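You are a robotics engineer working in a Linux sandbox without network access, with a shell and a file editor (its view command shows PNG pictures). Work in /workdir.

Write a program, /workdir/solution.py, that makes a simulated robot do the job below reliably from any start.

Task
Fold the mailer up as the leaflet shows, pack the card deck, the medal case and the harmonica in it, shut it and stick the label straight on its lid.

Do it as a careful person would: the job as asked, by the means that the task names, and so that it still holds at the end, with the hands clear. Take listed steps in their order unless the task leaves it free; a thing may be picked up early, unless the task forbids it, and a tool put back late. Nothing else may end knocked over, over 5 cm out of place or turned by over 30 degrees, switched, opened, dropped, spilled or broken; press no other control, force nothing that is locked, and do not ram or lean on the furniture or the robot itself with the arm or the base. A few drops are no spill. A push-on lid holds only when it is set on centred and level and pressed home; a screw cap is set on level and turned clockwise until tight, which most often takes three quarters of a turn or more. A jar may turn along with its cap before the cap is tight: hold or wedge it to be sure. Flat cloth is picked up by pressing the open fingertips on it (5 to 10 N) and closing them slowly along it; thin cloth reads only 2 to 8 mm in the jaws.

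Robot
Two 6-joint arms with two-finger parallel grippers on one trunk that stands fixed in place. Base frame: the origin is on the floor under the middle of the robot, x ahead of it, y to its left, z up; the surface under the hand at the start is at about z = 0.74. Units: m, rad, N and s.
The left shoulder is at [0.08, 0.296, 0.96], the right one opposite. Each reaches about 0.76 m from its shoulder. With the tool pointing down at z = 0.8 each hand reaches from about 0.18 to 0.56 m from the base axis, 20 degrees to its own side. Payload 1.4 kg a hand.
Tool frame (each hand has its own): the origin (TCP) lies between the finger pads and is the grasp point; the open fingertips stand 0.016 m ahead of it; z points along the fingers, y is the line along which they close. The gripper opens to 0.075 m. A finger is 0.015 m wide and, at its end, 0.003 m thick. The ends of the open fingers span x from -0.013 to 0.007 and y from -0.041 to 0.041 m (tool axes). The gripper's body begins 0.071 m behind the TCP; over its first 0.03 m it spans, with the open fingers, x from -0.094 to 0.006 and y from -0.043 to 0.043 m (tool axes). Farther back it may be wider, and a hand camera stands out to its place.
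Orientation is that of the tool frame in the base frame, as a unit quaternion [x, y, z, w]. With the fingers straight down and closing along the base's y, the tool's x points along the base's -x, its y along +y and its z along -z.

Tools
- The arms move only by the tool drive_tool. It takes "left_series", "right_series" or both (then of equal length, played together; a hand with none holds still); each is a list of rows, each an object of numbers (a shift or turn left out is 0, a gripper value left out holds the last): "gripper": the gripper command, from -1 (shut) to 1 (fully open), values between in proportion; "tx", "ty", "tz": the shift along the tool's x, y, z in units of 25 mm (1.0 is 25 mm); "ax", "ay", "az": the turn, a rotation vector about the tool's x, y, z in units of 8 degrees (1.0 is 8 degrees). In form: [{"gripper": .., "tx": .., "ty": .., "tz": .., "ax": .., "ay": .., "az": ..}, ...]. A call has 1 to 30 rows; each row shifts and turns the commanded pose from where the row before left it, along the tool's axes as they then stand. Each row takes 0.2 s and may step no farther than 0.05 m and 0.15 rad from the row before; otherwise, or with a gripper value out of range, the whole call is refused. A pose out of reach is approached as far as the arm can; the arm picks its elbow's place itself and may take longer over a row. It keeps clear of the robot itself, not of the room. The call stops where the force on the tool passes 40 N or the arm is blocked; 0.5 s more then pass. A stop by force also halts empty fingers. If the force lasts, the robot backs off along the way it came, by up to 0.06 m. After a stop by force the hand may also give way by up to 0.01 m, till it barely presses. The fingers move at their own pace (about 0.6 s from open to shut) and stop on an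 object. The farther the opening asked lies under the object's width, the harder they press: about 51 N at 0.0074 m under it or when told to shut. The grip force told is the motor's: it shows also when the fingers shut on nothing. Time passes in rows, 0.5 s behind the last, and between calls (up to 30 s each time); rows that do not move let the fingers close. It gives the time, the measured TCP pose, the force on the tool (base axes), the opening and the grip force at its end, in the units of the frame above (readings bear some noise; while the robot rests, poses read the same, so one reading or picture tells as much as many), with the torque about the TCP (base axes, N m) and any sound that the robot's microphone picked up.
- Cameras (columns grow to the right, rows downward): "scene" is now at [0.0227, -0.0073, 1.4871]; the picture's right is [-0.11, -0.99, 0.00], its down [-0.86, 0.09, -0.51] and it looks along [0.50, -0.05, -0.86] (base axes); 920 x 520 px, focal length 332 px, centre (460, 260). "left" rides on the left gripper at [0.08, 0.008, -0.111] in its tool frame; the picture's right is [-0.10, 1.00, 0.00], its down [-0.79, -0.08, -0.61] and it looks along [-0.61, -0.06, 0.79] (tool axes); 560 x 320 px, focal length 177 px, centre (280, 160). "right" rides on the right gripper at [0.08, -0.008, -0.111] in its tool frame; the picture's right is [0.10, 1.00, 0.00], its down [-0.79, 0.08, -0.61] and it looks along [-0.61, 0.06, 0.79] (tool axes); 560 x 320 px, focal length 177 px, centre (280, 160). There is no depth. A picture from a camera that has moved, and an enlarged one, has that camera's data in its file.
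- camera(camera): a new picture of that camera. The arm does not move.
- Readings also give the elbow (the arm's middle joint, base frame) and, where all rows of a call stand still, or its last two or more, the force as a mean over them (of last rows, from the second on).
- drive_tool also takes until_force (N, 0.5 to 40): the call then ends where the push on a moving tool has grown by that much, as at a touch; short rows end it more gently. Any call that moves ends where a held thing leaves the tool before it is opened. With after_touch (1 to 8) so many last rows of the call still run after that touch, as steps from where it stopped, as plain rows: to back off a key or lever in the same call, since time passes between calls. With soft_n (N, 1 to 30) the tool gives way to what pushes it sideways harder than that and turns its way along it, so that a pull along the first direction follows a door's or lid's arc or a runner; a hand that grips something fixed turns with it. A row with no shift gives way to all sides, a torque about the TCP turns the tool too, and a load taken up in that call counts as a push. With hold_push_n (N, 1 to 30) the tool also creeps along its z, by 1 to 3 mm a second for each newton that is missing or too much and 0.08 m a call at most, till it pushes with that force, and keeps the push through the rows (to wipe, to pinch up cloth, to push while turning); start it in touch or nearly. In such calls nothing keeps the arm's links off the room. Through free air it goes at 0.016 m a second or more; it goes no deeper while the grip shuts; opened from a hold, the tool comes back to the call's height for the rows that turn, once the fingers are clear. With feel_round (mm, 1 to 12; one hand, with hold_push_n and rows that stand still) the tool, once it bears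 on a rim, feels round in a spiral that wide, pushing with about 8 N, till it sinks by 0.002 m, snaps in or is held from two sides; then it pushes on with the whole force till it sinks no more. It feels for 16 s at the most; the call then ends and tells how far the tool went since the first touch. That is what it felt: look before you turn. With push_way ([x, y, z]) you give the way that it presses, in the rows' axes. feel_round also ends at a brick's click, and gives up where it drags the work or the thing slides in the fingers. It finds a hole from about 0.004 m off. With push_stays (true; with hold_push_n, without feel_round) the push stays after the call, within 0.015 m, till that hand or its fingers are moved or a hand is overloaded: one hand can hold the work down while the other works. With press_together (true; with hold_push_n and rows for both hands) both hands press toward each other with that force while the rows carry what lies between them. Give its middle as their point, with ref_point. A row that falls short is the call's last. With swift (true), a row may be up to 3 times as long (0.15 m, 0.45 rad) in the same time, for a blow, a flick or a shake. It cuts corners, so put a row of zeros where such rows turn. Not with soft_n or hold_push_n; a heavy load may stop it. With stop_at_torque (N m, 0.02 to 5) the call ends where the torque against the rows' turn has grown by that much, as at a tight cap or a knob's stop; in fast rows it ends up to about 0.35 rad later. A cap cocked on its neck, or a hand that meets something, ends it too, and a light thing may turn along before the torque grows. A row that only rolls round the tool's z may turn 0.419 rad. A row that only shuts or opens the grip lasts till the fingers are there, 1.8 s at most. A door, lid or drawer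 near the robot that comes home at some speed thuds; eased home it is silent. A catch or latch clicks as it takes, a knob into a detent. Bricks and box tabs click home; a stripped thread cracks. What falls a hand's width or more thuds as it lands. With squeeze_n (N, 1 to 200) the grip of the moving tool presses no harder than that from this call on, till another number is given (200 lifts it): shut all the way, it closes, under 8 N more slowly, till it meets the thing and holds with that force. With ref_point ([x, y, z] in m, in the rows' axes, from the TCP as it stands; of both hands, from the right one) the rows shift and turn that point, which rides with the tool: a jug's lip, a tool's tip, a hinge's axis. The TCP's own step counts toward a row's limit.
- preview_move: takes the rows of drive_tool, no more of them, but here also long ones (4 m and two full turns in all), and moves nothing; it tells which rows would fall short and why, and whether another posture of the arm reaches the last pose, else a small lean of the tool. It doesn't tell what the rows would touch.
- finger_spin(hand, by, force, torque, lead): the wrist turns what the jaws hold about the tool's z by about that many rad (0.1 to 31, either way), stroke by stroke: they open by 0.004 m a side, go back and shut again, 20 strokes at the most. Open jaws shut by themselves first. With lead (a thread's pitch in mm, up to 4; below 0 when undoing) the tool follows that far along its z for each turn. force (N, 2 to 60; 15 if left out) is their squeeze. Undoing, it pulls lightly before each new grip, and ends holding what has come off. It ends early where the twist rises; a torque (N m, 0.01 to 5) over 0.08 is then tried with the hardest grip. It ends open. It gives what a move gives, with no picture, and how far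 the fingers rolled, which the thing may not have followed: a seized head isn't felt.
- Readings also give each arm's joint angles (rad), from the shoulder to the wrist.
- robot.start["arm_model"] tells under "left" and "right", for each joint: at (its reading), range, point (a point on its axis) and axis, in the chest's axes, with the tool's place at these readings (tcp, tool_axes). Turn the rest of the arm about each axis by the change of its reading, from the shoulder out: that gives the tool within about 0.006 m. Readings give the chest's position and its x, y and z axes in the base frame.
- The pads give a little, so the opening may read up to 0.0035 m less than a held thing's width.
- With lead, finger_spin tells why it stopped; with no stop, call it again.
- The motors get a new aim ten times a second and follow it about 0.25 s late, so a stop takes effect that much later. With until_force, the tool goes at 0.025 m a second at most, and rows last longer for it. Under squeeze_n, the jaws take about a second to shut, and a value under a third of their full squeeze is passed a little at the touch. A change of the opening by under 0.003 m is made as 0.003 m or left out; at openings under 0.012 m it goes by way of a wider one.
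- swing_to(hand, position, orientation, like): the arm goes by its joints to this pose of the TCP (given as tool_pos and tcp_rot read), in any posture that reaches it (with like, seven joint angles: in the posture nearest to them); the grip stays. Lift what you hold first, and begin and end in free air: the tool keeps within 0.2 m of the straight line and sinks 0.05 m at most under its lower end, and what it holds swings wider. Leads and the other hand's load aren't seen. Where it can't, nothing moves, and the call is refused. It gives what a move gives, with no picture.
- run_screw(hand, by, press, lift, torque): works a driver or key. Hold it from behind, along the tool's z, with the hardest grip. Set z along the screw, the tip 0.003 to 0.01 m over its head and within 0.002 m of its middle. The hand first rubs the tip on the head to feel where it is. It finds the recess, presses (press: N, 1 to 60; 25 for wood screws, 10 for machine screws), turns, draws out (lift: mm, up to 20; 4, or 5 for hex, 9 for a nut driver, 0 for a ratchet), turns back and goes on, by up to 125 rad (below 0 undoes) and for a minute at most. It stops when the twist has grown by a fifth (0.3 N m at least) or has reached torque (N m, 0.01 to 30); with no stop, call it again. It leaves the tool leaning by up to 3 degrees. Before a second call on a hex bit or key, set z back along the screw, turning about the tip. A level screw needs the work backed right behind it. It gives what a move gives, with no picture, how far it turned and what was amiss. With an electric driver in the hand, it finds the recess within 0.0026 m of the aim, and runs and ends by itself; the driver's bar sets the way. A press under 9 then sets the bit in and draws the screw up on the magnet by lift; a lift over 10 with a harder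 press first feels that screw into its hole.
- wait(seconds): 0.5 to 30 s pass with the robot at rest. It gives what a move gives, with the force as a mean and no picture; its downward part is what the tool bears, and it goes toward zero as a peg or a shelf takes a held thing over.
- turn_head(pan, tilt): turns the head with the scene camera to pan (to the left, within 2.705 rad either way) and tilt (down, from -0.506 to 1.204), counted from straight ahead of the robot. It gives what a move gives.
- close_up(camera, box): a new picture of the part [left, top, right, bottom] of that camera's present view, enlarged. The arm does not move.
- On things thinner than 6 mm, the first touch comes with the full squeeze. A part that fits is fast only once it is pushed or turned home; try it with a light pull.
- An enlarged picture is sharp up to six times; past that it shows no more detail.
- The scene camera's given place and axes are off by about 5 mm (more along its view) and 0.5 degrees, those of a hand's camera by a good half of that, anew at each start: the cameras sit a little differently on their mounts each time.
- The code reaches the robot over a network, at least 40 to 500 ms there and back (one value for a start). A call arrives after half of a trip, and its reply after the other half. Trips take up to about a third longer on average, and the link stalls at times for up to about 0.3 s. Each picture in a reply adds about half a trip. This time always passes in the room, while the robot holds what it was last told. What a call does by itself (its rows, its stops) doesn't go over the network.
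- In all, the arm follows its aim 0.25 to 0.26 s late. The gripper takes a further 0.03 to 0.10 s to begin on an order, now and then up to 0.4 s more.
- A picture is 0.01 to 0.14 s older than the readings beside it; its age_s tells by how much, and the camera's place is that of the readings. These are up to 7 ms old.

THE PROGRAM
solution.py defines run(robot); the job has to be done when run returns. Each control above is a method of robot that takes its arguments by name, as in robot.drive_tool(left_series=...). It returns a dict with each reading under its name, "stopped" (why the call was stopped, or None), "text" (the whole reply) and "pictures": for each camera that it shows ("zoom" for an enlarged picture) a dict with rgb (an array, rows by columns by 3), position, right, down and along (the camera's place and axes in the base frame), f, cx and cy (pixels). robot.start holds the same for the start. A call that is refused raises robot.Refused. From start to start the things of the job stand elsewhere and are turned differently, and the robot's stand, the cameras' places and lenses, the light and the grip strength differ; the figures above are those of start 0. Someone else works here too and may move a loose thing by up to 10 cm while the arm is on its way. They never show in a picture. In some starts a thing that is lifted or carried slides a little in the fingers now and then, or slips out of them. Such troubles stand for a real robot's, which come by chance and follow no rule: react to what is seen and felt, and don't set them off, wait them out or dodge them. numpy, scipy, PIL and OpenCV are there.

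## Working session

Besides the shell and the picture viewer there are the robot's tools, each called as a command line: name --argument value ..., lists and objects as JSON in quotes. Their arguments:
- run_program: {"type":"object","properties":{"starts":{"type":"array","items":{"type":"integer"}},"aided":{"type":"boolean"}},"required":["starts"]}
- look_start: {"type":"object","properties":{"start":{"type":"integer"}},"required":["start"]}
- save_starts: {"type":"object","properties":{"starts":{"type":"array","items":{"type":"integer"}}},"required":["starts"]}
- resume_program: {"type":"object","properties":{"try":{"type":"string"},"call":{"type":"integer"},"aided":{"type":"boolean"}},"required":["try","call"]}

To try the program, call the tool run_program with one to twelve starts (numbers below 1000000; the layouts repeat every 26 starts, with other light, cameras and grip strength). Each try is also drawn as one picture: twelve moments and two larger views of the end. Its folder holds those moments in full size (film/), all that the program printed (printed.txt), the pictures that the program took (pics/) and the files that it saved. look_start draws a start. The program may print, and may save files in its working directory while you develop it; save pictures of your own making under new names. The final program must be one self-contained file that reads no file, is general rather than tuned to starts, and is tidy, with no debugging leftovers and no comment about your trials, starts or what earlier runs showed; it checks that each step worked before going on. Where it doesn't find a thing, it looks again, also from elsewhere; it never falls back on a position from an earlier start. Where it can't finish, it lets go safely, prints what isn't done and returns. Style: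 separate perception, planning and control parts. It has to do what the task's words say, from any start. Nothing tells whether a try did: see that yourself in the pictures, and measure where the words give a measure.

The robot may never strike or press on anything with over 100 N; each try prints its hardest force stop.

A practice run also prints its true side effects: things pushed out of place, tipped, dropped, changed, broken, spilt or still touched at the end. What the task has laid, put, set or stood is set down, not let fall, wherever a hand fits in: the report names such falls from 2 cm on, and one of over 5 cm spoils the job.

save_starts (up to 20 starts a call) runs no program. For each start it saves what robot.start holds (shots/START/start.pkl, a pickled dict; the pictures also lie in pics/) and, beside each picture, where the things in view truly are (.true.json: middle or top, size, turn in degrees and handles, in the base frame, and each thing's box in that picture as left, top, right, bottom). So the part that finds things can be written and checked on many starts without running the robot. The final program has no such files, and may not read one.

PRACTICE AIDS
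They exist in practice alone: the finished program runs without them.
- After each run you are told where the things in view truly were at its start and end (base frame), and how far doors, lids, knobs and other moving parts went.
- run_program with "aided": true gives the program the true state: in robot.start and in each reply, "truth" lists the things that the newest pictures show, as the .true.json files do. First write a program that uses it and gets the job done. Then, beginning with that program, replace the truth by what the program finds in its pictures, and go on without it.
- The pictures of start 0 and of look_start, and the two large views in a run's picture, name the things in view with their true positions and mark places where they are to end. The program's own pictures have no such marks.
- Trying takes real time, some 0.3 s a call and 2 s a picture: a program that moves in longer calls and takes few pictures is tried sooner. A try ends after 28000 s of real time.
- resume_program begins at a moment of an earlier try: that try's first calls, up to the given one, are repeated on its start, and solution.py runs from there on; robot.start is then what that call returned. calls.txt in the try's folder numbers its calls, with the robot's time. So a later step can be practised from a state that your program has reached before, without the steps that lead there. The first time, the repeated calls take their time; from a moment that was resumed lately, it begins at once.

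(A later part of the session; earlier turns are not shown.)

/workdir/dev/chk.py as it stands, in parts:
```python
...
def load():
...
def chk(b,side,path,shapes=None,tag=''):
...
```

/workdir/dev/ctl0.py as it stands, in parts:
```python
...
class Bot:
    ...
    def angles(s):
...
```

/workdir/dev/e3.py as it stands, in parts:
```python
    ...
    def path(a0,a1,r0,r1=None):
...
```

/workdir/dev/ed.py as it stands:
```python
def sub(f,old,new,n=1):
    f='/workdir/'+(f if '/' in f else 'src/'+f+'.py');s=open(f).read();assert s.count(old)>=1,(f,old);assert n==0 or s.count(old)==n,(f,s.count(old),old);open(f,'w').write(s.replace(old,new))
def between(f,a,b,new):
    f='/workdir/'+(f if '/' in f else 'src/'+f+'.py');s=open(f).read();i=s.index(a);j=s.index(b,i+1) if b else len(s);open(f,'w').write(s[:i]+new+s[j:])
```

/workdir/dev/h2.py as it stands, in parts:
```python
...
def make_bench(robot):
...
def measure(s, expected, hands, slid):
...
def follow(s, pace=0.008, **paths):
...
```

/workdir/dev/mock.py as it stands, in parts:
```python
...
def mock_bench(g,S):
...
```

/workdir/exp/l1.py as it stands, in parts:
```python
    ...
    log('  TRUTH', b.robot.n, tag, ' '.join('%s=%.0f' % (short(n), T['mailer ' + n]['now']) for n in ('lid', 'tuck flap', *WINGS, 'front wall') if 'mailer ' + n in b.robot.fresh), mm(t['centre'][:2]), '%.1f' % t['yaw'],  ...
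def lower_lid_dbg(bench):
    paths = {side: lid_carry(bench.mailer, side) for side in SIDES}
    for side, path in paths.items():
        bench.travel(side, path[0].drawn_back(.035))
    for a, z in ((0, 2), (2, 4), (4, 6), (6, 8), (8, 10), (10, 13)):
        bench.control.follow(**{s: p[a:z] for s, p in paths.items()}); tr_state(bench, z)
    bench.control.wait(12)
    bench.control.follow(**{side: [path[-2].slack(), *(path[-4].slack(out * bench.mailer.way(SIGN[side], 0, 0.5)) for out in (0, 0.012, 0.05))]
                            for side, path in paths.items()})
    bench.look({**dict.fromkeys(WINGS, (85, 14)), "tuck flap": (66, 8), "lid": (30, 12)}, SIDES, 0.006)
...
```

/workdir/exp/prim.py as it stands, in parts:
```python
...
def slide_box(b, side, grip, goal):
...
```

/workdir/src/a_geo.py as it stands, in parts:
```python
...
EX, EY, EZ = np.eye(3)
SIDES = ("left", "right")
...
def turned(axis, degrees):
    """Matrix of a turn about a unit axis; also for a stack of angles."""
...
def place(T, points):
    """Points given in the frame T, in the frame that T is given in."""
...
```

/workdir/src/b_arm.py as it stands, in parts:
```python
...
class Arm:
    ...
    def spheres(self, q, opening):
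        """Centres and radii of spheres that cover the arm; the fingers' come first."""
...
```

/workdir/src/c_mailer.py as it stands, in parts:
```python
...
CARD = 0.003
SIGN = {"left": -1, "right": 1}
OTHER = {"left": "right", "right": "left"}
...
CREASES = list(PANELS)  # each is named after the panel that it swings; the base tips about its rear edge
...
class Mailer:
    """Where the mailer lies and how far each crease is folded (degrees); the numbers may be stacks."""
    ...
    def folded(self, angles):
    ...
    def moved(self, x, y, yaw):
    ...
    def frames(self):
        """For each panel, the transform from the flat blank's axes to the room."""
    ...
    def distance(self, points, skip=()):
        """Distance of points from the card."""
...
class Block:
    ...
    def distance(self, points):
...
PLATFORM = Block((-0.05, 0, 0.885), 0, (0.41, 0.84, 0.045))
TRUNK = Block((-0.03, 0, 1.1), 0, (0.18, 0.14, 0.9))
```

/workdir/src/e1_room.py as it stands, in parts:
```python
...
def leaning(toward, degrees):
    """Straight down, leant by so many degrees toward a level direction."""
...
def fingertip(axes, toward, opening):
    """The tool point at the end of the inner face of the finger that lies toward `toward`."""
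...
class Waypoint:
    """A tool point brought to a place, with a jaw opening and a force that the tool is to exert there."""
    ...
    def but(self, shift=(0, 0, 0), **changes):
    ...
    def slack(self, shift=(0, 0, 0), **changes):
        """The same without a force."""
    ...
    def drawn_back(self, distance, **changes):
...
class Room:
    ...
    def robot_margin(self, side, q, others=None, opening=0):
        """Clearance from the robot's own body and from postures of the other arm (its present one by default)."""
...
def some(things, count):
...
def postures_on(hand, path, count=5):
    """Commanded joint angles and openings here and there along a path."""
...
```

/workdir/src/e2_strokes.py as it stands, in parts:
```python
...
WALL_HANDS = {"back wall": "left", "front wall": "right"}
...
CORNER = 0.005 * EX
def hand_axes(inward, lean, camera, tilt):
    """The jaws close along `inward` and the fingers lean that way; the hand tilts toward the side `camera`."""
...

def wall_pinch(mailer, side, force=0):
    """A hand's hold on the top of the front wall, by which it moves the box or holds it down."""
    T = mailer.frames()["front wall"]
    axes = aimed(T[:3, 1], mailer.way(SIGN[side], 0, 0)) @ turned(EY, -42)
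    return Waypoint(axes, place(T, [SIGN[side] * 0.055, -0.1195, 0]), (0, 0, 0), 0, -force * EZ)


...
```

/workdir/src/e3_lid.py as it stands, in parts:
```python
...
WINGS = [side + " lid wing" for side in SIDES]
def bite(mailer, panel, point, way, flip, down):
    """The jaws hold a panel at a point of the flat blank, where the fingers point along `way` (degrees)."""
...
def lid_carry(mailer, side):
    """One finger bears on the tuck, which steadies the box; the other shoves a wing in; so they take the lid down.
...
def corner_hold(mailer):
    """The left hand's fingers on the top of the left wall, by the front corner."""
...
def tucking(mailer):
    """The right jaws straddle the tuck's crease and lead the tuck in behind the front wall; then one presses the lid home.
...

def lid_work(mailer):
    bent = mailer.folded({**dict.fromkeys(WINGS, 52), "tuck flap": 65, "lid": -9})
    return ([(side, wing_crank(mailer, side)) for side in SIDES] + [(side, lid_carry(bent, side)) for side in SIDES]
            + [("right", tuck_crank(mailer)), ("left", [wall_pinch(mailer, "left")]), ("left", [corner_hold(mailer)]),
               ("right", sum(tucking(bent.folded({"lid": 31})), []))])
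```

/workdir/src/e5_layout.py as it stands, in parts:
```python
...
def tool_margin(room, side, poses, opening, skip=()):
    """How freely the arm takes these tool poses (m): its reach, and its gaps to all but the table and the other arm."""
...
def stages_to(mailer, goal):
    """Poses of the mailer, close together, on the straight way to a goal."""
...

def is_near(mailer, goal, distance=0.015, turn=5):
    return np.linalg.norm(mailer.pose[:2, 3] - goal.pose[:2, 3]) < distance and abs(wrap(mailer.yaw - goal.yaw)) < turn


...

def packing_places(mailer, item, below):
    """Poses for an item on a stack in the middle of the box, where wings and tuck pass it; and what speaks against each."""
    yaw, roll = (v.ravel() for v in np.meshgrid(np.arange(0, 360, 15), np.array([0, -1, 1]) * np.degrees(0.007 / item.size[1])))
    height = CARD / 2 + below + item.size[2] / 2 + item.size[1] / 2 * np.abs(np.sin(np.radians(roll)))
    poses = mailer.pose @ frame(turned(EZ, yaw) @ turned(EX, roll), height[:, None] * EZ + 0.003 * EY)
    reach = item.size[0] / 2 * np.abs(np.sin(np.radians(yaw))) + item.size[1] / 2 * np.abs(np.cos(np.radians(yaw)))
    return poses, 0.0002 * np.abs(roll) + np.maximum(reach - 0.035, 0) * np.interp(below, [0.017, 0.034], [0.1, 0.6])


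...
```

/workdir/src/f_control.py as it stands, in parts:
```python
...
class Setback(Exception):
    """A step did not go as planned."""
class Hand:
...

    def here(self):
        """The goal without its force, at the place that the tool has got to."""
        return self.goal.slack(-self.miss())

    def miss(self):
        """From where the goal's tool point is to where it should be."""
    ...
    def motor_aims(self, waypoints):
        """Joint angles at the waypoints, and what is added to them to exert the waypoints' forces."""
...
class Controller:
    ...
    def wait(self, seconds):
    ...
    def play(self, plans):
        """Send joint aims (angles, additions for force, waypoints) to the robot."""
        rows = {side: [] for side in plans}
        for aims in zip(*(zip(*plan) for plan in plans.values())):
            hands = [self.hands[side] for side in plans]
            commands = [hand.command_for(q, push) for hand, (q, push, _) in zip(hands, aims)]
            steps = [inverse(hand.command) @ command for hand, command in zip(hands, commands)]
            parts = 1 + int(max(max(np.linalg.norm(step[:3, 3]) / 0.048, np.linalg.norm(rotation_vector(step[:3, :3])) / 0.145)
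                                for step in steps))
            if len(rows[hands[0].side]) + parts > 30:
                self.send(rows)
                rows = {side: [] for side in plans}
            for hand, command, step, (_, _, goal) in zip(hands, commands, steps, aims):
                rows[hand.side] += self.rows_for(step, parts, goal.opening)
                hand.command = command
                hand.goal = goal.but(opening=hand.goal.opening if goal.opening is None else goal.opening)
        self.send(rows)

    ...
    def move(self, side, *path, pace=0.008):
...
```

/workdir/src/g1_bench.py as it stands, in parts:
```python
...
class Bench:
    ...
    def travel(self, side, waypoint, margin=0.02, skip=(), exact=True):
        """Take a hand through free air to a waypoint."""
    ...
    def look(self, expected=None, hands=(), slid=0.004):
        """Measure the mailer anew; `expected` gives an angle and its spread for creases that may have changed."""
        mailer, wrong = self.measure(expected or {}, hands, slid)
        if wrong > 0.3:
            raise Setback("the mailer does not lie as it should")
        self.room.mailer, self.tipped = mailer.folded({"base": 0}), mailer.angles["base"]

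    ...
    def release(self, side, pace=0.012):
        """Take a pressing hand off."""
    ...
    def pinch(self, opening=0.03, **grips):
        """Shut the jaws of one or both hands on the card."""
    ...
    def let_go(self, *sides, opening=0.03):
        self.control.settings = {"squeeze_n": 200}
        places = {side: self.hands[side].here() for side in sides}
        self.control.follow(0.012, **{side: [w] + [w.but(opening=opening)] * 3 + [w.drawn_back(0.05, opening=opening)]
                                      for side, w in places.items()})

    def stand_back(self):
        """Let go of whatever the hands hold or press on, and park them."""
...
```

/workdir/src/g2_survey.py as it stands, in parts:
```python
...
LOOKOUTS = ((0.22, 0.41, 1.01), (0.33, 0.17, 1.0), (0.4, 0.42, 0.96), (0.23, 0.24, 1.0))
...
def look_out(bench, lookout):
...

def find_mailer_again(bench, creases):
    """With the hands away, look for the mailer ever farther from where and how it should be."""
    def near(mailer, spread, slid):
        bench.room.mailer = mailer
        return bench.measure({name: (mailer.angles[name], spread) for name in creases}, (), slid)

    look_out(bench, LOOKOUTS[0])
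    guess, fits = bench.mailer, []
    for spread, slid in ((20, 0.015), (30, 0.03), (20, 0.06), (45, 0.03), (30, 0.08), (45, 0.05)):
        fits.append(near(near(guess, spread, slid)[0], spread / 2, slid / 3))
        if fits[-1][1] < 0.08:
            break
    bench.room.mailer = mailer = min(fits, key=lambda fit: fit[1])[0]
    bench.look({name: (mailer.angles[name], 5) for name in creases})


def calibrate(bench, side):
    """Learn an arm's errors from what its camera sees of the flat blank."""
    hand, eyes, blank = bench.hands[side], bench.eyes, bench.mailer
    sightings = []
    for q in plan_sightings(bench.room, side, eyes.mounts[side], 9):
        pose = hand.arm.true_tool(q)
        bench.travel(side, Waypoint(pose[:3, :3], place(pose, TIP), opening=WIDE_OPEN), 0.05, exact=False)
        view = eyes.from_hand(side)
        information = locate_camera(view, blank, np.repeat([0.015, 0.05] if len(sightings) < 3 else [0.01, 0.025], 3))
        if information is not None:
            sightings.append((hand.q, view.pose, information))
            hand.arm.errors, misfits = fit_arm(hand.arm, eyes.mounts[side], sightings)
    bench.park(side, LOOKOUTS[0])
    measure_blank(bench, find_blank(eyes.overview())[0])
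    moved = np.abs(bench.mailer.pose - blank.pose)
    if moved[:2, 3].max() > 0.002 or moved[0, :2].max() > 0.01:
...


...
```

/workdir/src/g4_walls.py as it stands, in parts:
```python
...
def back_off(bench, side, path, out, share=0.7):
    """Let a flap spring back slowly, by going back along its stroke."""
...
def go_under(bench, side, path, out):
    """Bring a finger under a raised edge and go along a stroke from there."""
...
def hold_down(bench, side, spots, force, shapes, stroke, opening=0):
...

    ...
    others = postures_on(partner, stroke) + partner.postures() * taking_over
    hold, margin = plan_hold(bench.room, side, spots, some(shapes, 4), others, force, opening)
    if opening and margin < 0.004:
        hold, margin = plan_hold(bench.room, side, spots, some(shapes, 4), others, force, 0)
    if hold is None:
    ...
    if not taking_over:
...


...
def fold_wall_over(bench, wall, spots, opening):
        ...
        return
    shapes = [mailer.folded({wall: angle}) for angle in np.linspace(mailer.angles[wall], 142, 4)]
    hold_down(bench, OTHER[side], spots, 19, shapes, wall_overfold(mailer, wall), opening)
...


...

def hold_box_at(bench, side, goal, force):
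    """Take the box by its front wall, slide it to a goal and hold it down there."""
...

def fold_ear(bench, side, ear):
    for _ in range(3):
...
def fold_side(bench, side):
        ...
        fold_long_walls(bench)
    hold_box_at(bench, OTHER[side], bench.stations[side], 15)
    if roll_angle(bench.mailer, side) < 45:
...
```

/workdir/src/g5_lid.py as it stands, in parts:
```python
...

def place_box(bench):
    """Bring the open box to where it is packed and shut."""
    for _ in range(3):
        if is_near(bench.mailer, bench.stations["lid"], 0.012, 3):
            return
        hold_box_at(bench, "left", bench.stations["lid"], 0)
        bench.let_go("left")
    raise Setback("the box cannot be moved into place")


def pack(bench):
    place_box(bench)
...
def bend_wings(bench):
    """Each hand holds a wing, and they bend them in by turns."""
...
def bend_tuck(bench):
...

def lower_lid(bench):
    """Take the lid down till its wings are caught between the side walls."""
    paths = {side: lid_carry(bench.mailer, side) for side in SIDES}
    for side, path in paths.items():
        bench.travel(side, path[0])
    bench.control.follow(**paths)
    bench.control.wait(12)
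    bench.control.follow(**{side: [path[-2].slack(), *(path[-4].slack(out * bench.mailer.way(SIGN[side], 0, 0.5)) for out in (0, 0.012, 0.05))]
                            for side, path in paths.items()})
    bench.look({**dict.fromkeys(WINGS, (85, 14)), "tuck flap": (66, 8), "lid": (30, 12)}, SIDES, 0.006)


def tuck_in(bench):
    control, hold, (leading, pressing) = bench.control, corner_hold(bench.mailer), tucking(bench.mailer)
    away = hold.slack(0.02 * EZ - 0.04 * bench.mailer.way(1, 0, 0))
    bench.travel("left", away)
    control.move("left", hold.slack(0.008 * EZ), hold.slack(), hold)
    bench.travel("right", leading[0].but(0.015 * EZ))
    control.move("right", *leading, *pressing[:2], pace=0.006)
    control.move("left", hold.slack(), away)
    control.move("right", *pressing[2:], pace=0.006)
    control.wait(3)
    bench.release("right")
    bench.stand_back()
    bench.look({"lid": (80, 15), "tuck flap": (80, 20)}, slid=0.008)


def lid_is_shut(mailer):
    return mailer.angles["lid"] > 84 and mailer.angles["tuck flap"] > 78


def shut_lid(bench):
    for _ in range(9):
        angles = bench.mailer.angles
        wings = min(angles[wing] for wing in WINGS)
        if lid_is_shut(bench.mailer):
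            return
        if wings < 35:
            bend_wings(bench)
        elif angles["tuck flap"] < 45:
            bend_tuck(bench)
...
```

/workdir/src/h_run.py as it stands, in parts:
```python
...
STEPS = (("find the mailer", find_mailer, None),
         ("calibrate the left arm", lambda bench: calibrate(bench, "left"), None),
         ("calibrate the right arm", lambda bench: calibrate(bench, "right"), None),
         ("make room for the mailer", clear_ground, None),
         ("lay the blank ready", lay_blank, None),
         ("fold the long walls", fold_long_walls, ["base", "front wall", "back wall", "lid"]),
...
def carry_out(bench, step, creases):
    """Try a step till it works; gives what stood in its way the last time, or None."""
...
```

View /workdir/dev/t.png

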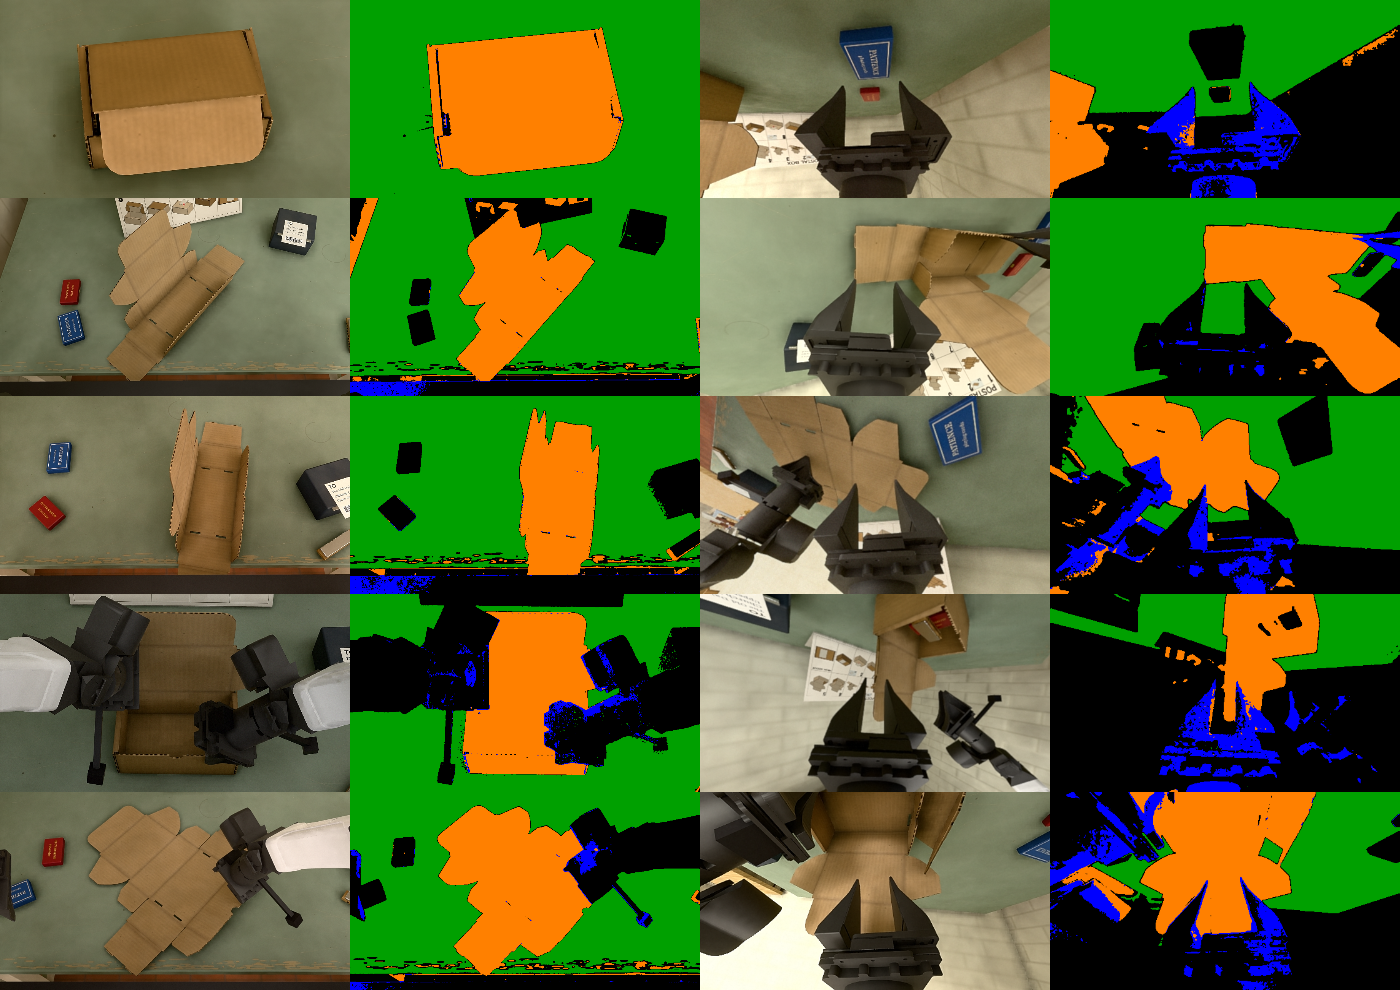

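```bash
cd /workdir; cat > dev/q23.py <<'E'
import sys;sys.path.insert(0,'/workdir/dev')
from chk import *
g=load();globals().update(g)
b=mock_bench(g,12)
box=Mailer(.425,0,-90).folded({**{n:90 for n in CREASES if n!='base'},'lid':66,'tuck flap':57,**dict.fromkeys(WINGS,88)})
b.room.mailer=box
for way in (165,180,195,210):
 for flip in (1,-1):
  for x,y,yaw in ((.425,0,-90),(.42,-.03,-95),(.44,.03,-84)):
    m=box.moved(x,y,yaw);sh=[m.folded({'lid':a,'tuck flap':t}) for a,t in np.linspace((66,57),(26,85),8)]
    p=[bite(s,'tuck flap',(.062,.282),way,flip,0) for s in sh];p=[p[0].drawn_back(.045,opening=.024)]+p+[p[-1].drawn_back(.05,opening=.024)]
    chk(b,'right',p,[sh[0]]+sh+[sh[-1]],'%d %d'%(way,flip))
E
python3 dev/q23.py
```

```text
165 1 right slack -0.33@1 cmd -0.33 give 0.00 body 21 table@0 n 10
165 1 right slack -0.49@1 cmd -0.49 give 0.00 body 22 table@0 n 10
165 1 right slack -0.45@9 cmd -0.45 give 0.00 body -1 feeder@9 n 10
165 -1 right slack -0.52@9 cmd -0.52 give 0.00 body 3 feeder@0 n 10
165 -1 right slack -0.37@9 cmd -0.37 give 0.00 body 22 feeder@0 n 10
165 -1 right slack -0.96@9 cmd -0.96 give 0.00 body 7 feeder@0 n 10
180 1 right slack -0.62@0 cmd -0.62 give 0.00 body 18 table@0 n 10
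180 1 right slack -0.77@0 cmd -0.77 give 0.00 body 15 body@2 n 10
180 1 right slack -0.40@0 cmd -0.40 give 0.00 body 18 table@0 n 10
180 -1 right slack -0.20@0 cmd -0.20 give 0.00 body 33 table@0 n 10
180 -1 right slack -0.32@0 cmd -0.32 give 0.00 body 33 table@0 n 10
180 -1 right slack -0.03@9 cmd -0.03 give 0.00 body 33 table@0 n 10
195 1 right slack -1.23@0 cmd -1.23 give 0.00 body -11 table@0 n 10
195 1 right slack -1.36@0 cmd -1.36 give 0.00 body -9 table@0 n 10
195 1 right slack -1.08@0 cmd -1.08 give 0.00 body -16 table@0 n 10
195 -1 right slack -1.00@0 cmd -1.00 give 0.00 body 10 table@0 n 10
195 -1 right slack -1.13@0 cmd -1.13 give 0.00 body 10 table@0 n 10
195 -1 right slack -0.87@0 cmd -0.87 give 0.00 body 10 table@0 n 10
210 1 right slack -1.38@0 cmd -1.38 give 0.00 body -38 table@0 n 10
210 1 right slack -1.49@0 cmd -1.49 give 0.00 body -37 table@0 n 10
210 1 right slack -1.23@0 cmd -1.23 give 0.00 body -41 table@0 n 10
210 -1 right slack -1.25@0 cmd -1.25 give 0.00 body -8 table@0 n 10
210 -1 right slack -1.39@0 cmd -1.39 give 0.00 body -8 table@0 n 10
210 -1 right slack -1.08@0 cmd -1.08 give 0.00 body -10 table@0 n 10
```

```bash
cd /workdir; python3 - <<'E'
import sys; sys.path.insert(0,'dev')
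from ed import *
sub('e3_lid','def lid_work','''def lid_raising(mailer):
    """The shut fingers get under the edge of a tuck that has missed the box, and raise the lid by it."""
    back = mailer.way(0, 1, 0)
    axes, path = hand_axes(back, 55, mailer.way(1, 0, 0), 28), []
    for share in np.linspace(0, 1, 8):
        T = mailer.folded({"lid": mailer.angles["lid"] * (1 - share) + 20 * share}).frames()["tuck flap"]
        tip = place(T, [0, 0.3135, CARD / 2 + 0.005 * (share == 0)]) + 0.018 * leaning(back, 55)
        path.append(Waypoint(axes, tip, fingertip(axes, back, 0.006) + CORNER, 0, 1.5 * EZ * min(3 * share, 1)))
    return path


def lid_work''')
sub('e3_lid','''    bent = mailer.folded({**dict.fromkeys(WINGS, 52), "tuck flap": 65, "lid": -9})''','''    bent = mailer.folded({**dict.fromkeys(WINGS, 50), "tuck flap": 66, "lid": -8})''')
sub('e3_lid','bent.folded({"lid": 31})','bent.folded({"lid": 36})')
between('g5_lid','def lower_lid',None,'''def lower_lid(bench):
    """Take the lid down till its wings are caught between the side walls."""
    control, paths = bench.control, {side: lid_carry(bench.mailer, side) for side in SIDES}
    for side, path in paths.items():
        bench.travel(side, path[0].drawn_back(0.035))
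    control.follow(**{side: path[:9] for side, path in paths.items()})
    if max(np.linalg.norm(hand.miss()) for hand in bench.hands.values()) > 0.013:
        control.follow(**{side: [path[5].slack(), path[0], path[0].drawn_back(0.035)] for side, path in paths.items()})
        raise Setback("the lid does not come down")
    control.follow(**{side: path[9:] for side, path in paths.items()})
    control.wait(12)
    control.follow(**{side: [path[-2].slack(), *(path[-4].slack(out * bench.mailer.way(SIGN[side], 0, 0.5)) for out in (0, 0.012, 0.05))]
                      for side, path in paths.items()})
    bench.look({**dict.fromkeys(WINGS, (85, 14)), "tuck flap": (66, 8), "lid": (35, 12)}, SIDES, 0.006)


def hold_corner(bench):
    """Press the box down by a corner; gives the way by which the hand is to leave."""
    hold = corner_hold(bench.mailer)
    away = hold.slack(0.02 * EZ - 0.04 * bench.mailer.way(1, 0, 0))
    bench.travel("left", away)
    bench.control.move("left", hold.slack(0.008 * EZ), hold.slack(), hold)
    return hold.slack(), away


def press_lid(bench, pressing):
    bench.control.move("right", *pressing, pace=0.006)
    bench.control.wait(3)
    bench.release("right")
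    bench.stand_back()
    bench.look({"lid": (80, 15), "tuck flap": (80, 20)}, slid=0.008)


def tuck_in(bench):
    leading, pressing = tucking(bench.mailer)
    leaving = hold_corner(bench)
    bench.travel("right", leading[0].but(0.015 * EZ))
    bench.control.move("right", *leading, *pressing[:2], pace=0.006)
    bench.control.move("left", *leaving)
    press_lid(bench, pressing[2:])


def raise_lid(bench):
    path, front = lid_raising(bench.mailer), bench.mailer.way(0, -1, 0)
    leaving = hold_corner(bench)
    go_under(bench, "right", path, front)
    back_off(bench, "right", path, front, 0.5)
    bench.control.move("left", *leaving)
    bench.stand_back()
    bench.look({"lid": (38, 12), "tuck flap": (58, 12), **dict.fromkeys(WINGS, (85, 10))}, slid=0.008)


def shut_lid(bench):
    for _ in range(12):
        lid, tuck = bench.mailer.angles["lid"], bench.mailer.angles["tuck flap"]
        wings = min(bench.mailer.angles[wing] for wing in WINGS)
        if lid > 85 and tuck > 78:
            return
        if lid < 20 and not is_near(bench.mailer, bench.stations["lid"], 0.025, 7):
            place_box(bench)
        elif lid > 55 and lid + tuck > 155:
            pressing = tucking(bench.mailer)[1]
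            bench.travel("right", pressing[0].slack(0.015 * EZ))
            press_lid(bench, pressing)
        elif lid > 50:
            raise_lid(bench)
        elif wings < 35:
            bend_wings(bench)
        elif tuck < 40:
            bend_tuck(bench)
        elif wings < 75 or lid < 20:
            lower_lid(bench)
        else:
            tuck_in(bench)
    raise Setback("the lid does not shut")
''')
between('g5_lid','def place_box','def pack','''def place_box(bench):
    """Bring the open box to where it is packed and shut."""
    for _ in range(3):
        if is_near(bench.mailer, bench.stations["lid"], 0.012, 3):
            return
        bench.let_go(slide_box(bench, "left", bench.stations["lid"]))
        bench.look(slid=0.008)
    raise Setback("the box cannot be moved into place")


''')
between('g4_walls','def hold_box_at','def fold_ear','''def slide_box(bench, side, goal):
    """Take the box by its front wall, with the given hand if it can, and slide it to a goal; gives the hand."""
    bench.stand_back()
    bench.look({wall: (bench.mailer.angles[wall], 6) for wall in WALL_HANDS}, slid=0.01)
    stages = stages_to(bench.mailer.folded({"front wall": 88}), goal)
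    side, tilt = plan_box_grip(bench.room, side, stages)
    bench.pinch(**{side: wall_pinch(bench.mailer, side, tilt=tilt)})
    bench.control.move(side, *[wall_pinch(stage, side, tilt=tilt) for stage in stages], pace=0.012)
    bench.room.mailer = stages[-1]
    return side


def hold_box_at(bench, side, goal):
    """Bring the box to a goal and hold it down there by its front wall."""
    for _ in range(3):
        mover = slide_box(bench, side, goal)
        if np.allclose(bench.hands[mover].goal.pose, wall_pinch(bench.mailer, side).pose):
            bench.control.move(side, wall_pinch(bench.mailer, side, 15), pace=0.012)
            return bench.look({"front wall": (88, 6)}, slid=0.008)
        bench.let_go(mover)
    raise Setback("the box cannot be held")


''')
sub('g4_walls','hold_box_at(bench, OTHER[side], bench.stations[side], 15)','hold_box_at(bench, OTHER[side], bench.stations[side])')
sub('g4_walls','some(shapes, 4), others, force, opening)','some(shapes, 10), others, force, opening)')
sub('g4_walls','some(shapes, 4), others, force, 0)','some(shapes, 10), others, force, 0)')
sub('g4_walls','np.linspace(mailer.angles[wall], 142, 4)','np.linspace(mailer.angles[wall], 142, 10)')
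sub('e2_strokes','def wall_pinch(mailer, side, force=0):','def wall_pinch(mailer, side, force=0, tilt=42):')
sub('e2_strokes','mailer.way(SIGN[side], 0, 0)) @ turned(EY, -42)','mailer.way(SIGN[side], 0, 0)) @ turned(EY, -tilt)')
sub('e5_layout','def is_near','''def plan_box_grip(room, side, stages):
    """The hand and the tilt of a hold that takes the box through some stages; the usual hold of `side` if it will do."""
    def margin(grip):
        hand, tilt = grip
        path = [wall_pinch(stage, hand, tilt=tilt) for stage in stages]
        ends = [w.drawn_back(0.05) for w in (path[0], path[-1])]
        held = ["front wall", "left front ear", "right front ear"]
        return min(tool_margin(room, hand, np.array([w.pose for w in path + ends]), 0.03, ["mailer"]).min(),
                   tool_margin(room, hand, np.array([path[0].pose, ends[0].pose]), 0.03, held).min() + 0.005, 0.006)

    return max([(hand, tilt) for tilt in (42, 25, 5) for hand in (side, OTHER[side])], key=margin)


def is_near''')
sub('g1_bench','''        self.control.follow(0.012, **{side: [w] + [w.but(opening=opening)] * 3 + [w.drawn_back(0.05, opening=opening)]
                                      for side, w in places.items()})
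''','''        self.control.follow(0.012, **{side: [w] + [w.but(opening=opening)] * 2 for side, w in places.items()})
        self.control.follow(0.012, **{side: [w.drawn_back(0.05, opening=opening)] for side, w in places.items()})
''')
sub('g1_bench','if wrong > 0.3:','if wrong > 0.22:')
sub('f_control','''        rows = {side: [] for side in plans}
        for aims in zip''','''        for side, (q, _, _) in plans.items():
            if self.hands[side].body_gap(q) < min(0.002, self.hands[side].body_gap(self.hands[side].q) - 0.003):
                raise Setback(f"the {side} arm would meet the robot's body")
        rows = {side: [] for side in plans}
        for aims in zip''')
sub('f_control','''    def here(self):''','''    def body_gap(self, q):
        centres, radii = self.arm.spheres(q, self.opening)
        return np.min(np.minimum(PLATFORM.distance(centres), TRUNK.distance(centres)) - radii)

    def here(self):''')
between('g2_survey','def find_mailer_again','def calibrate','''def find_mailer_again(bench, creases):
    """With the hands away, look for the mailer ever farther from where and how it should be."""
    def near(mailer, spread, slid):
        bench.room.mailer = mailer
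        return bench.measure({name: (mailer.angles[name], spread) for name in creases}, (), slid)

    look_out(bench, LOOKOUTS[0])
    guess, fits = bench.mailer, []
    for spread, slid in ((20, 0.015), (30, 0.03), (20, 0.06), (45, 0.03), (30, 0.08), (45, 0.05)):
        fits.append(near(guess, spread, slid))
        for narrowed in (slid / 3, 0.004):
            fits.append(near(min(fits, key=lambda fit: fit[1])[0], spread, narrowed))
        mailer, wrong = min(fits, key=lambda fit: fit[1])
        if wrong < 0.05:
            break
    bench.room.mailer = mailer
    bench.look({name: (mailer.angles[name], 5) for name in creases})


''')
E
cat > exp/l4.py <<'E'
def run(robot):
    VERBOSE[0] = 1; b = make_bench(robot); BENCHES.append(b)
    lead, pressing = tucking(b.mailer); leaving = hold_corner(b)
    b.travel('right', lead[0].but(.015 * EZ)); m = b.mailer; w = pressing[0]
    b.control.move('right', *[w.but(target=place(m.folded({'lid': a}).frames()['lid'], [0, .215, -CARD / 2]), opening=.075, force=-3 * EZ * (a > 35)) for a in (30, 45, 60)]); b.control.move('left', *leaving)
    press_lid(b, pressing[1:])
    print(carry_out(b, *STEPS[9][1:]))
E
cat > dev/q24.py <<'E'
import sys;sys.path.insert(0,'/workdir/dev')
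from chk import *
g=load();globals().update(g)
b=mock_bench(g,12)
box=Mailer(.425,0,-90).folded({**{n:90 for n in CREASES if n!='base'},'lid':66,'tuck flap':57,**dict.fromkeys(WINGS,88)})
for x,y,yaw in ((.425,0,-90),(.41,-.03,-95),(.44,.03,-84)):
    b.room.mailer=m=box.moved(x,y,yaw);p=lid_raising(m);p=[p[0].slack(.025*m.way(0,-1,0))]+p;chk(b,'right',p,[m])
    print(np.round(1e3*b.room.robot_margin('right',sum(b.hands['right'].motor_aims(p)),postures_on(b.hands['left'],[corner_hold(m)],1),.0)))
goal=Mailer(.425,0,-90)
for x,y,yaw in ((.413,0,-51),(.40,.02,-39),(.37,0,-45),(.42,.1,-70),(.36,0,-90),(.34,.03,-110),(.45,-.05,-120)):
    b.room.mailer=m=Mailer(x,y,yaw).folded({'front wall':80,'back wall':84});print(x,y,yaw,plan_box_grip(b.room,'left',stages_to(m,goal)),plan_box_grip(b.room,'right',stages_to(m,goal)))
E
python3 dev/q24.py; dev/mk dbg+l4 81_12:9_tuck
```

```text
 right slack 0.46@0 cmd 0.46 give 0.03 body -44 body@0 n 9
[-44. -20.  -9.   8.  27.  45.  48.  45.  44.]
 right slack 0.42@0 cmd 0.42 give 0.03 body -49 body@0 n 9
[-49. -37. -21.  -1.  18.  33.  41.  45.  44.]
 right slack 0.50@0 cmd 0.50 give 0.03 body -24 body@0 n 9
[-24.  -9.   8.  23.  40.  53.  48.  45.  45.]
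0.413 0 -51 ('right', 25) ('right', 25)
0.4 0.02 -39 ('right', 5) ('right', 5)
0.37 0 -45 ('right', 25) ('right', 25)
0.42 0.1 -70 ('left', 42) ('right', 42)
0.36 0 -90 ('left', 42) ('right', 42)
0.34 0.03 -110 ('left', 42) ('left', 42)
0.45 -0.05 -120 ('left', 42) ('right', 42)
resume runs/081_start12 call 446
```

```bash
cd /workdir && wc -l src/*.py && cat src/g5_lid.py
```

```text
    84 src/a_geo.py
   161 src/b_arm.py
   179 src/c_mailer.py
    93 src/d1_view.py
   145 src/d2_track.py
   145 src/d3_things.py
    78 src/d4_calib.py
    36 src/d5_eyes.py
   272 src/e1_room.py
   206 src/e2_strokes.py
   100 src/e3_lid.py
    44 src/e4_label.py
   295 src/e5_layout.py
   189 src/f_control.py
    93 src/g1_bench.py
   111 src/g2_survey.py
   115 src/g3_items.py
   253 src/g4_walls.py
   132 src/g5_lid.py
    81 src/g6_label.py
    59 src/h_run.py
  2871 total


# ======================================================================
# The job: packing and shutting the box
# ======================================================================

def place_box(bench):
    """Bring the open box to where it is packed and shut."""
    for _ in range(3):
        if is_near(bench.mailer, bench.stations["lid"], 0.012, 3):
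            return
        bench.let_go(slide_box(bench, "left", bench.stations["lid"]))
        bench.look(slid=0.008)
    raise Setback("the box cannot be moved into place")


def pack(bench):
    place_box(bench)
    for name in ITEMS:
        if name not in bench.packed:
            below = sum(ITEMS[other][2] for other in bench.packed)
            places, costs = packing_places(bench.mailer, bench.room.blocks[name], below)
            way = (places, costs, 0.1 - below, ["base", *bench.packed])
            if plan_transfer(bench.room, name, *way)[3] < 0.002:
                move_item(bench, name, *parking_places(bench.room, name, ground_under(bench.mailer)))
            move_item(bench, name, *way)
            bench.packed.append(name)
    bench.stand_back()
    bench.look({"lid": (bench.mailer.angles["lid"], 6)})


def bend_wings(bench):
    """Each hand holds a wing, and they bend them in by turns."""
    paths = {side: wing_crank(bench.mailer, side) for side in SIDES}
    bench.pinch(0.024, **{side: path[0] for side, path in paths.items()})
    bench.control.follow(0.012, **{side: path[:1] for side, path in paths.items()})
    for side, path in paths.items():
        bench.control.move(side, *path, *path[-1:4:-1], pace=0.012)
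    bench.room.mailer = bench.mailer.folded(dict.fromkeys(WINGS, 52))
    bench.let_go(*SIDES, opening=0.024)
    bench.look({**dict.fromkeys(WINGS, (52, 12)), "lid": (bench.mailer.angles["lid"], 6)}, SIDES)


def bend_tuck(bench):
    mailer, path = bench.mailer, tuck_crank(bench.mailer)
    bench.pinch(left=wall_pinch(mailer, "left"))
    bench.control.move("left", wall_pinch(mailer, "left", 10))
    bench.pinch(0.024, right=path[0])
    bench.control.move("right", *path, pace=0.012)
    bench.control.wait(10)
    bench.room.mailer = mailer.folded({"tuck flap": 62, "lid": -5})
    bench.control.move("right", tuck_crank(bench.mailer)[0], pace=0.012)
    bench.let_go("right", opening=0.024)
    bench.let_go("left")
    bench.look({"tuck flap": (65, 12), "lid": (-8, 8)}, ["right"])


def lower_lid(bench):
    """Take the lid down till its wings are caught between the side walls."""
    control, paths = bench.control, {side: lid_carry(bench.mailer, side) for side in SIDES}
    for side, path in paths.items():
        bench.travel(side, path[0].drawn_back(0.035))
    control.follow(**{side: path[:9] for side, path in paths.items()})
    if max(np.linalg.norm(hand.miss()) for hand in bench.hands.values()) > 0.013:
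        control.follow(**{side: [path[5].slack(), path[0], path[0].drawn_back(0.035)] for side, path in paths.items()})
        raise Setback("the lid does not come down")
    control.follow(**{side: path[9:] for side, path in paths.items()})
    control.wait(12)
    control.follow(**{side: [path[-2].slack(), *(path[-4].slack(out * bench.mailer.way(SIGN[side], 0, 0.5)) for out in (0, 0.012, 0.05))]
                      for side, path in paths.items()})
    bench.look({**dict.fromkeys(WINGS, (85, 14)), "tuck flap": (66, 8), "lid": (35, 12)}, SIDES, 0.006)


def hold_corner(bench):
    """Press the box down by a corner; gives the way by which the hand is to leave."""
    hold = corner_hold(bench.mailer)
    away = hold.slack(0.02 * EZ - 0.04 * bench.mailer.way(1, 0, 0))
    bench.travel("left", away)
    bench.control.move("left", hold.slack(0.008 * EZ), hold.slack(), hold)
    return hold.slack(), away


def press_lid(bench, pressing):
    bench.control.move("right", *pressing, pace=0.006)
    bench.control.wait(3)
    bench.release("right")
    bench.stand_back()
    bench.look({"lid": (80, 15), "tuck flap": (80, 20)}, slid=0.008)


def tuck_in(bench):
    leading, pressing = tucking(bench.mailer)
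    leaving = hold_corner(bench)
    bench.travel("right", leading[0].but(0.015 * EZ))
    bench.control.move("right", *leading, *pressing[:2], pace=0.006)
    bench.control.move("left", *leaving)
    press_lid(bench, pressing[2:])


def raise_lid(bench):
    path, front = lid_raising(bench.mailer), bench.mailer.way(0, -1, 0)
    leaving = hold_corner(bench)
    go_under(bench, "right", path, front)
    back_off(bench, "right", path, front, 0.5)
    bench.control.move("left", *leaving)
    bench.stand_back()
    bench.look({"lid": (38, 12), "tuck flap": (58, 12), **dict.fromkeys(WINGS, (85, 10))}, slid=0.008)


def shut_lid(bench):
    for _ in range(12):
        lid, tuck = bench.mailer.angles["lid"], bench.mailer.angles["tuck flap"]
        wings = min(bench.mailer.angles[wing] for wing in WINGS)
        if lid > 85 and tuck > 78:
            return
        if lid < 20 and not is_near(bench.mailer, bench.stations["lid"], 0.025, 7):
            place_box(bench)
        elif lid > 55 and lid + tuck > 155:
            pressing = tucking(bench.mailer)[1]
            bench.travel("right", pressing[0].slack(0.015 * EZ))
            press_lid(bench, pressing)
        elif lid > 50:
            raise_lid(bench)
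        elif wings < 35:
            bend_wings(bench)
        elif tuck < 40:
            bend_tuck(bench)
        elif wings < 75 or lid < 20:
            lower_lid(bench)
        else:
            tuck_in(bench)
    raise Setback("the lid does not shut")
```

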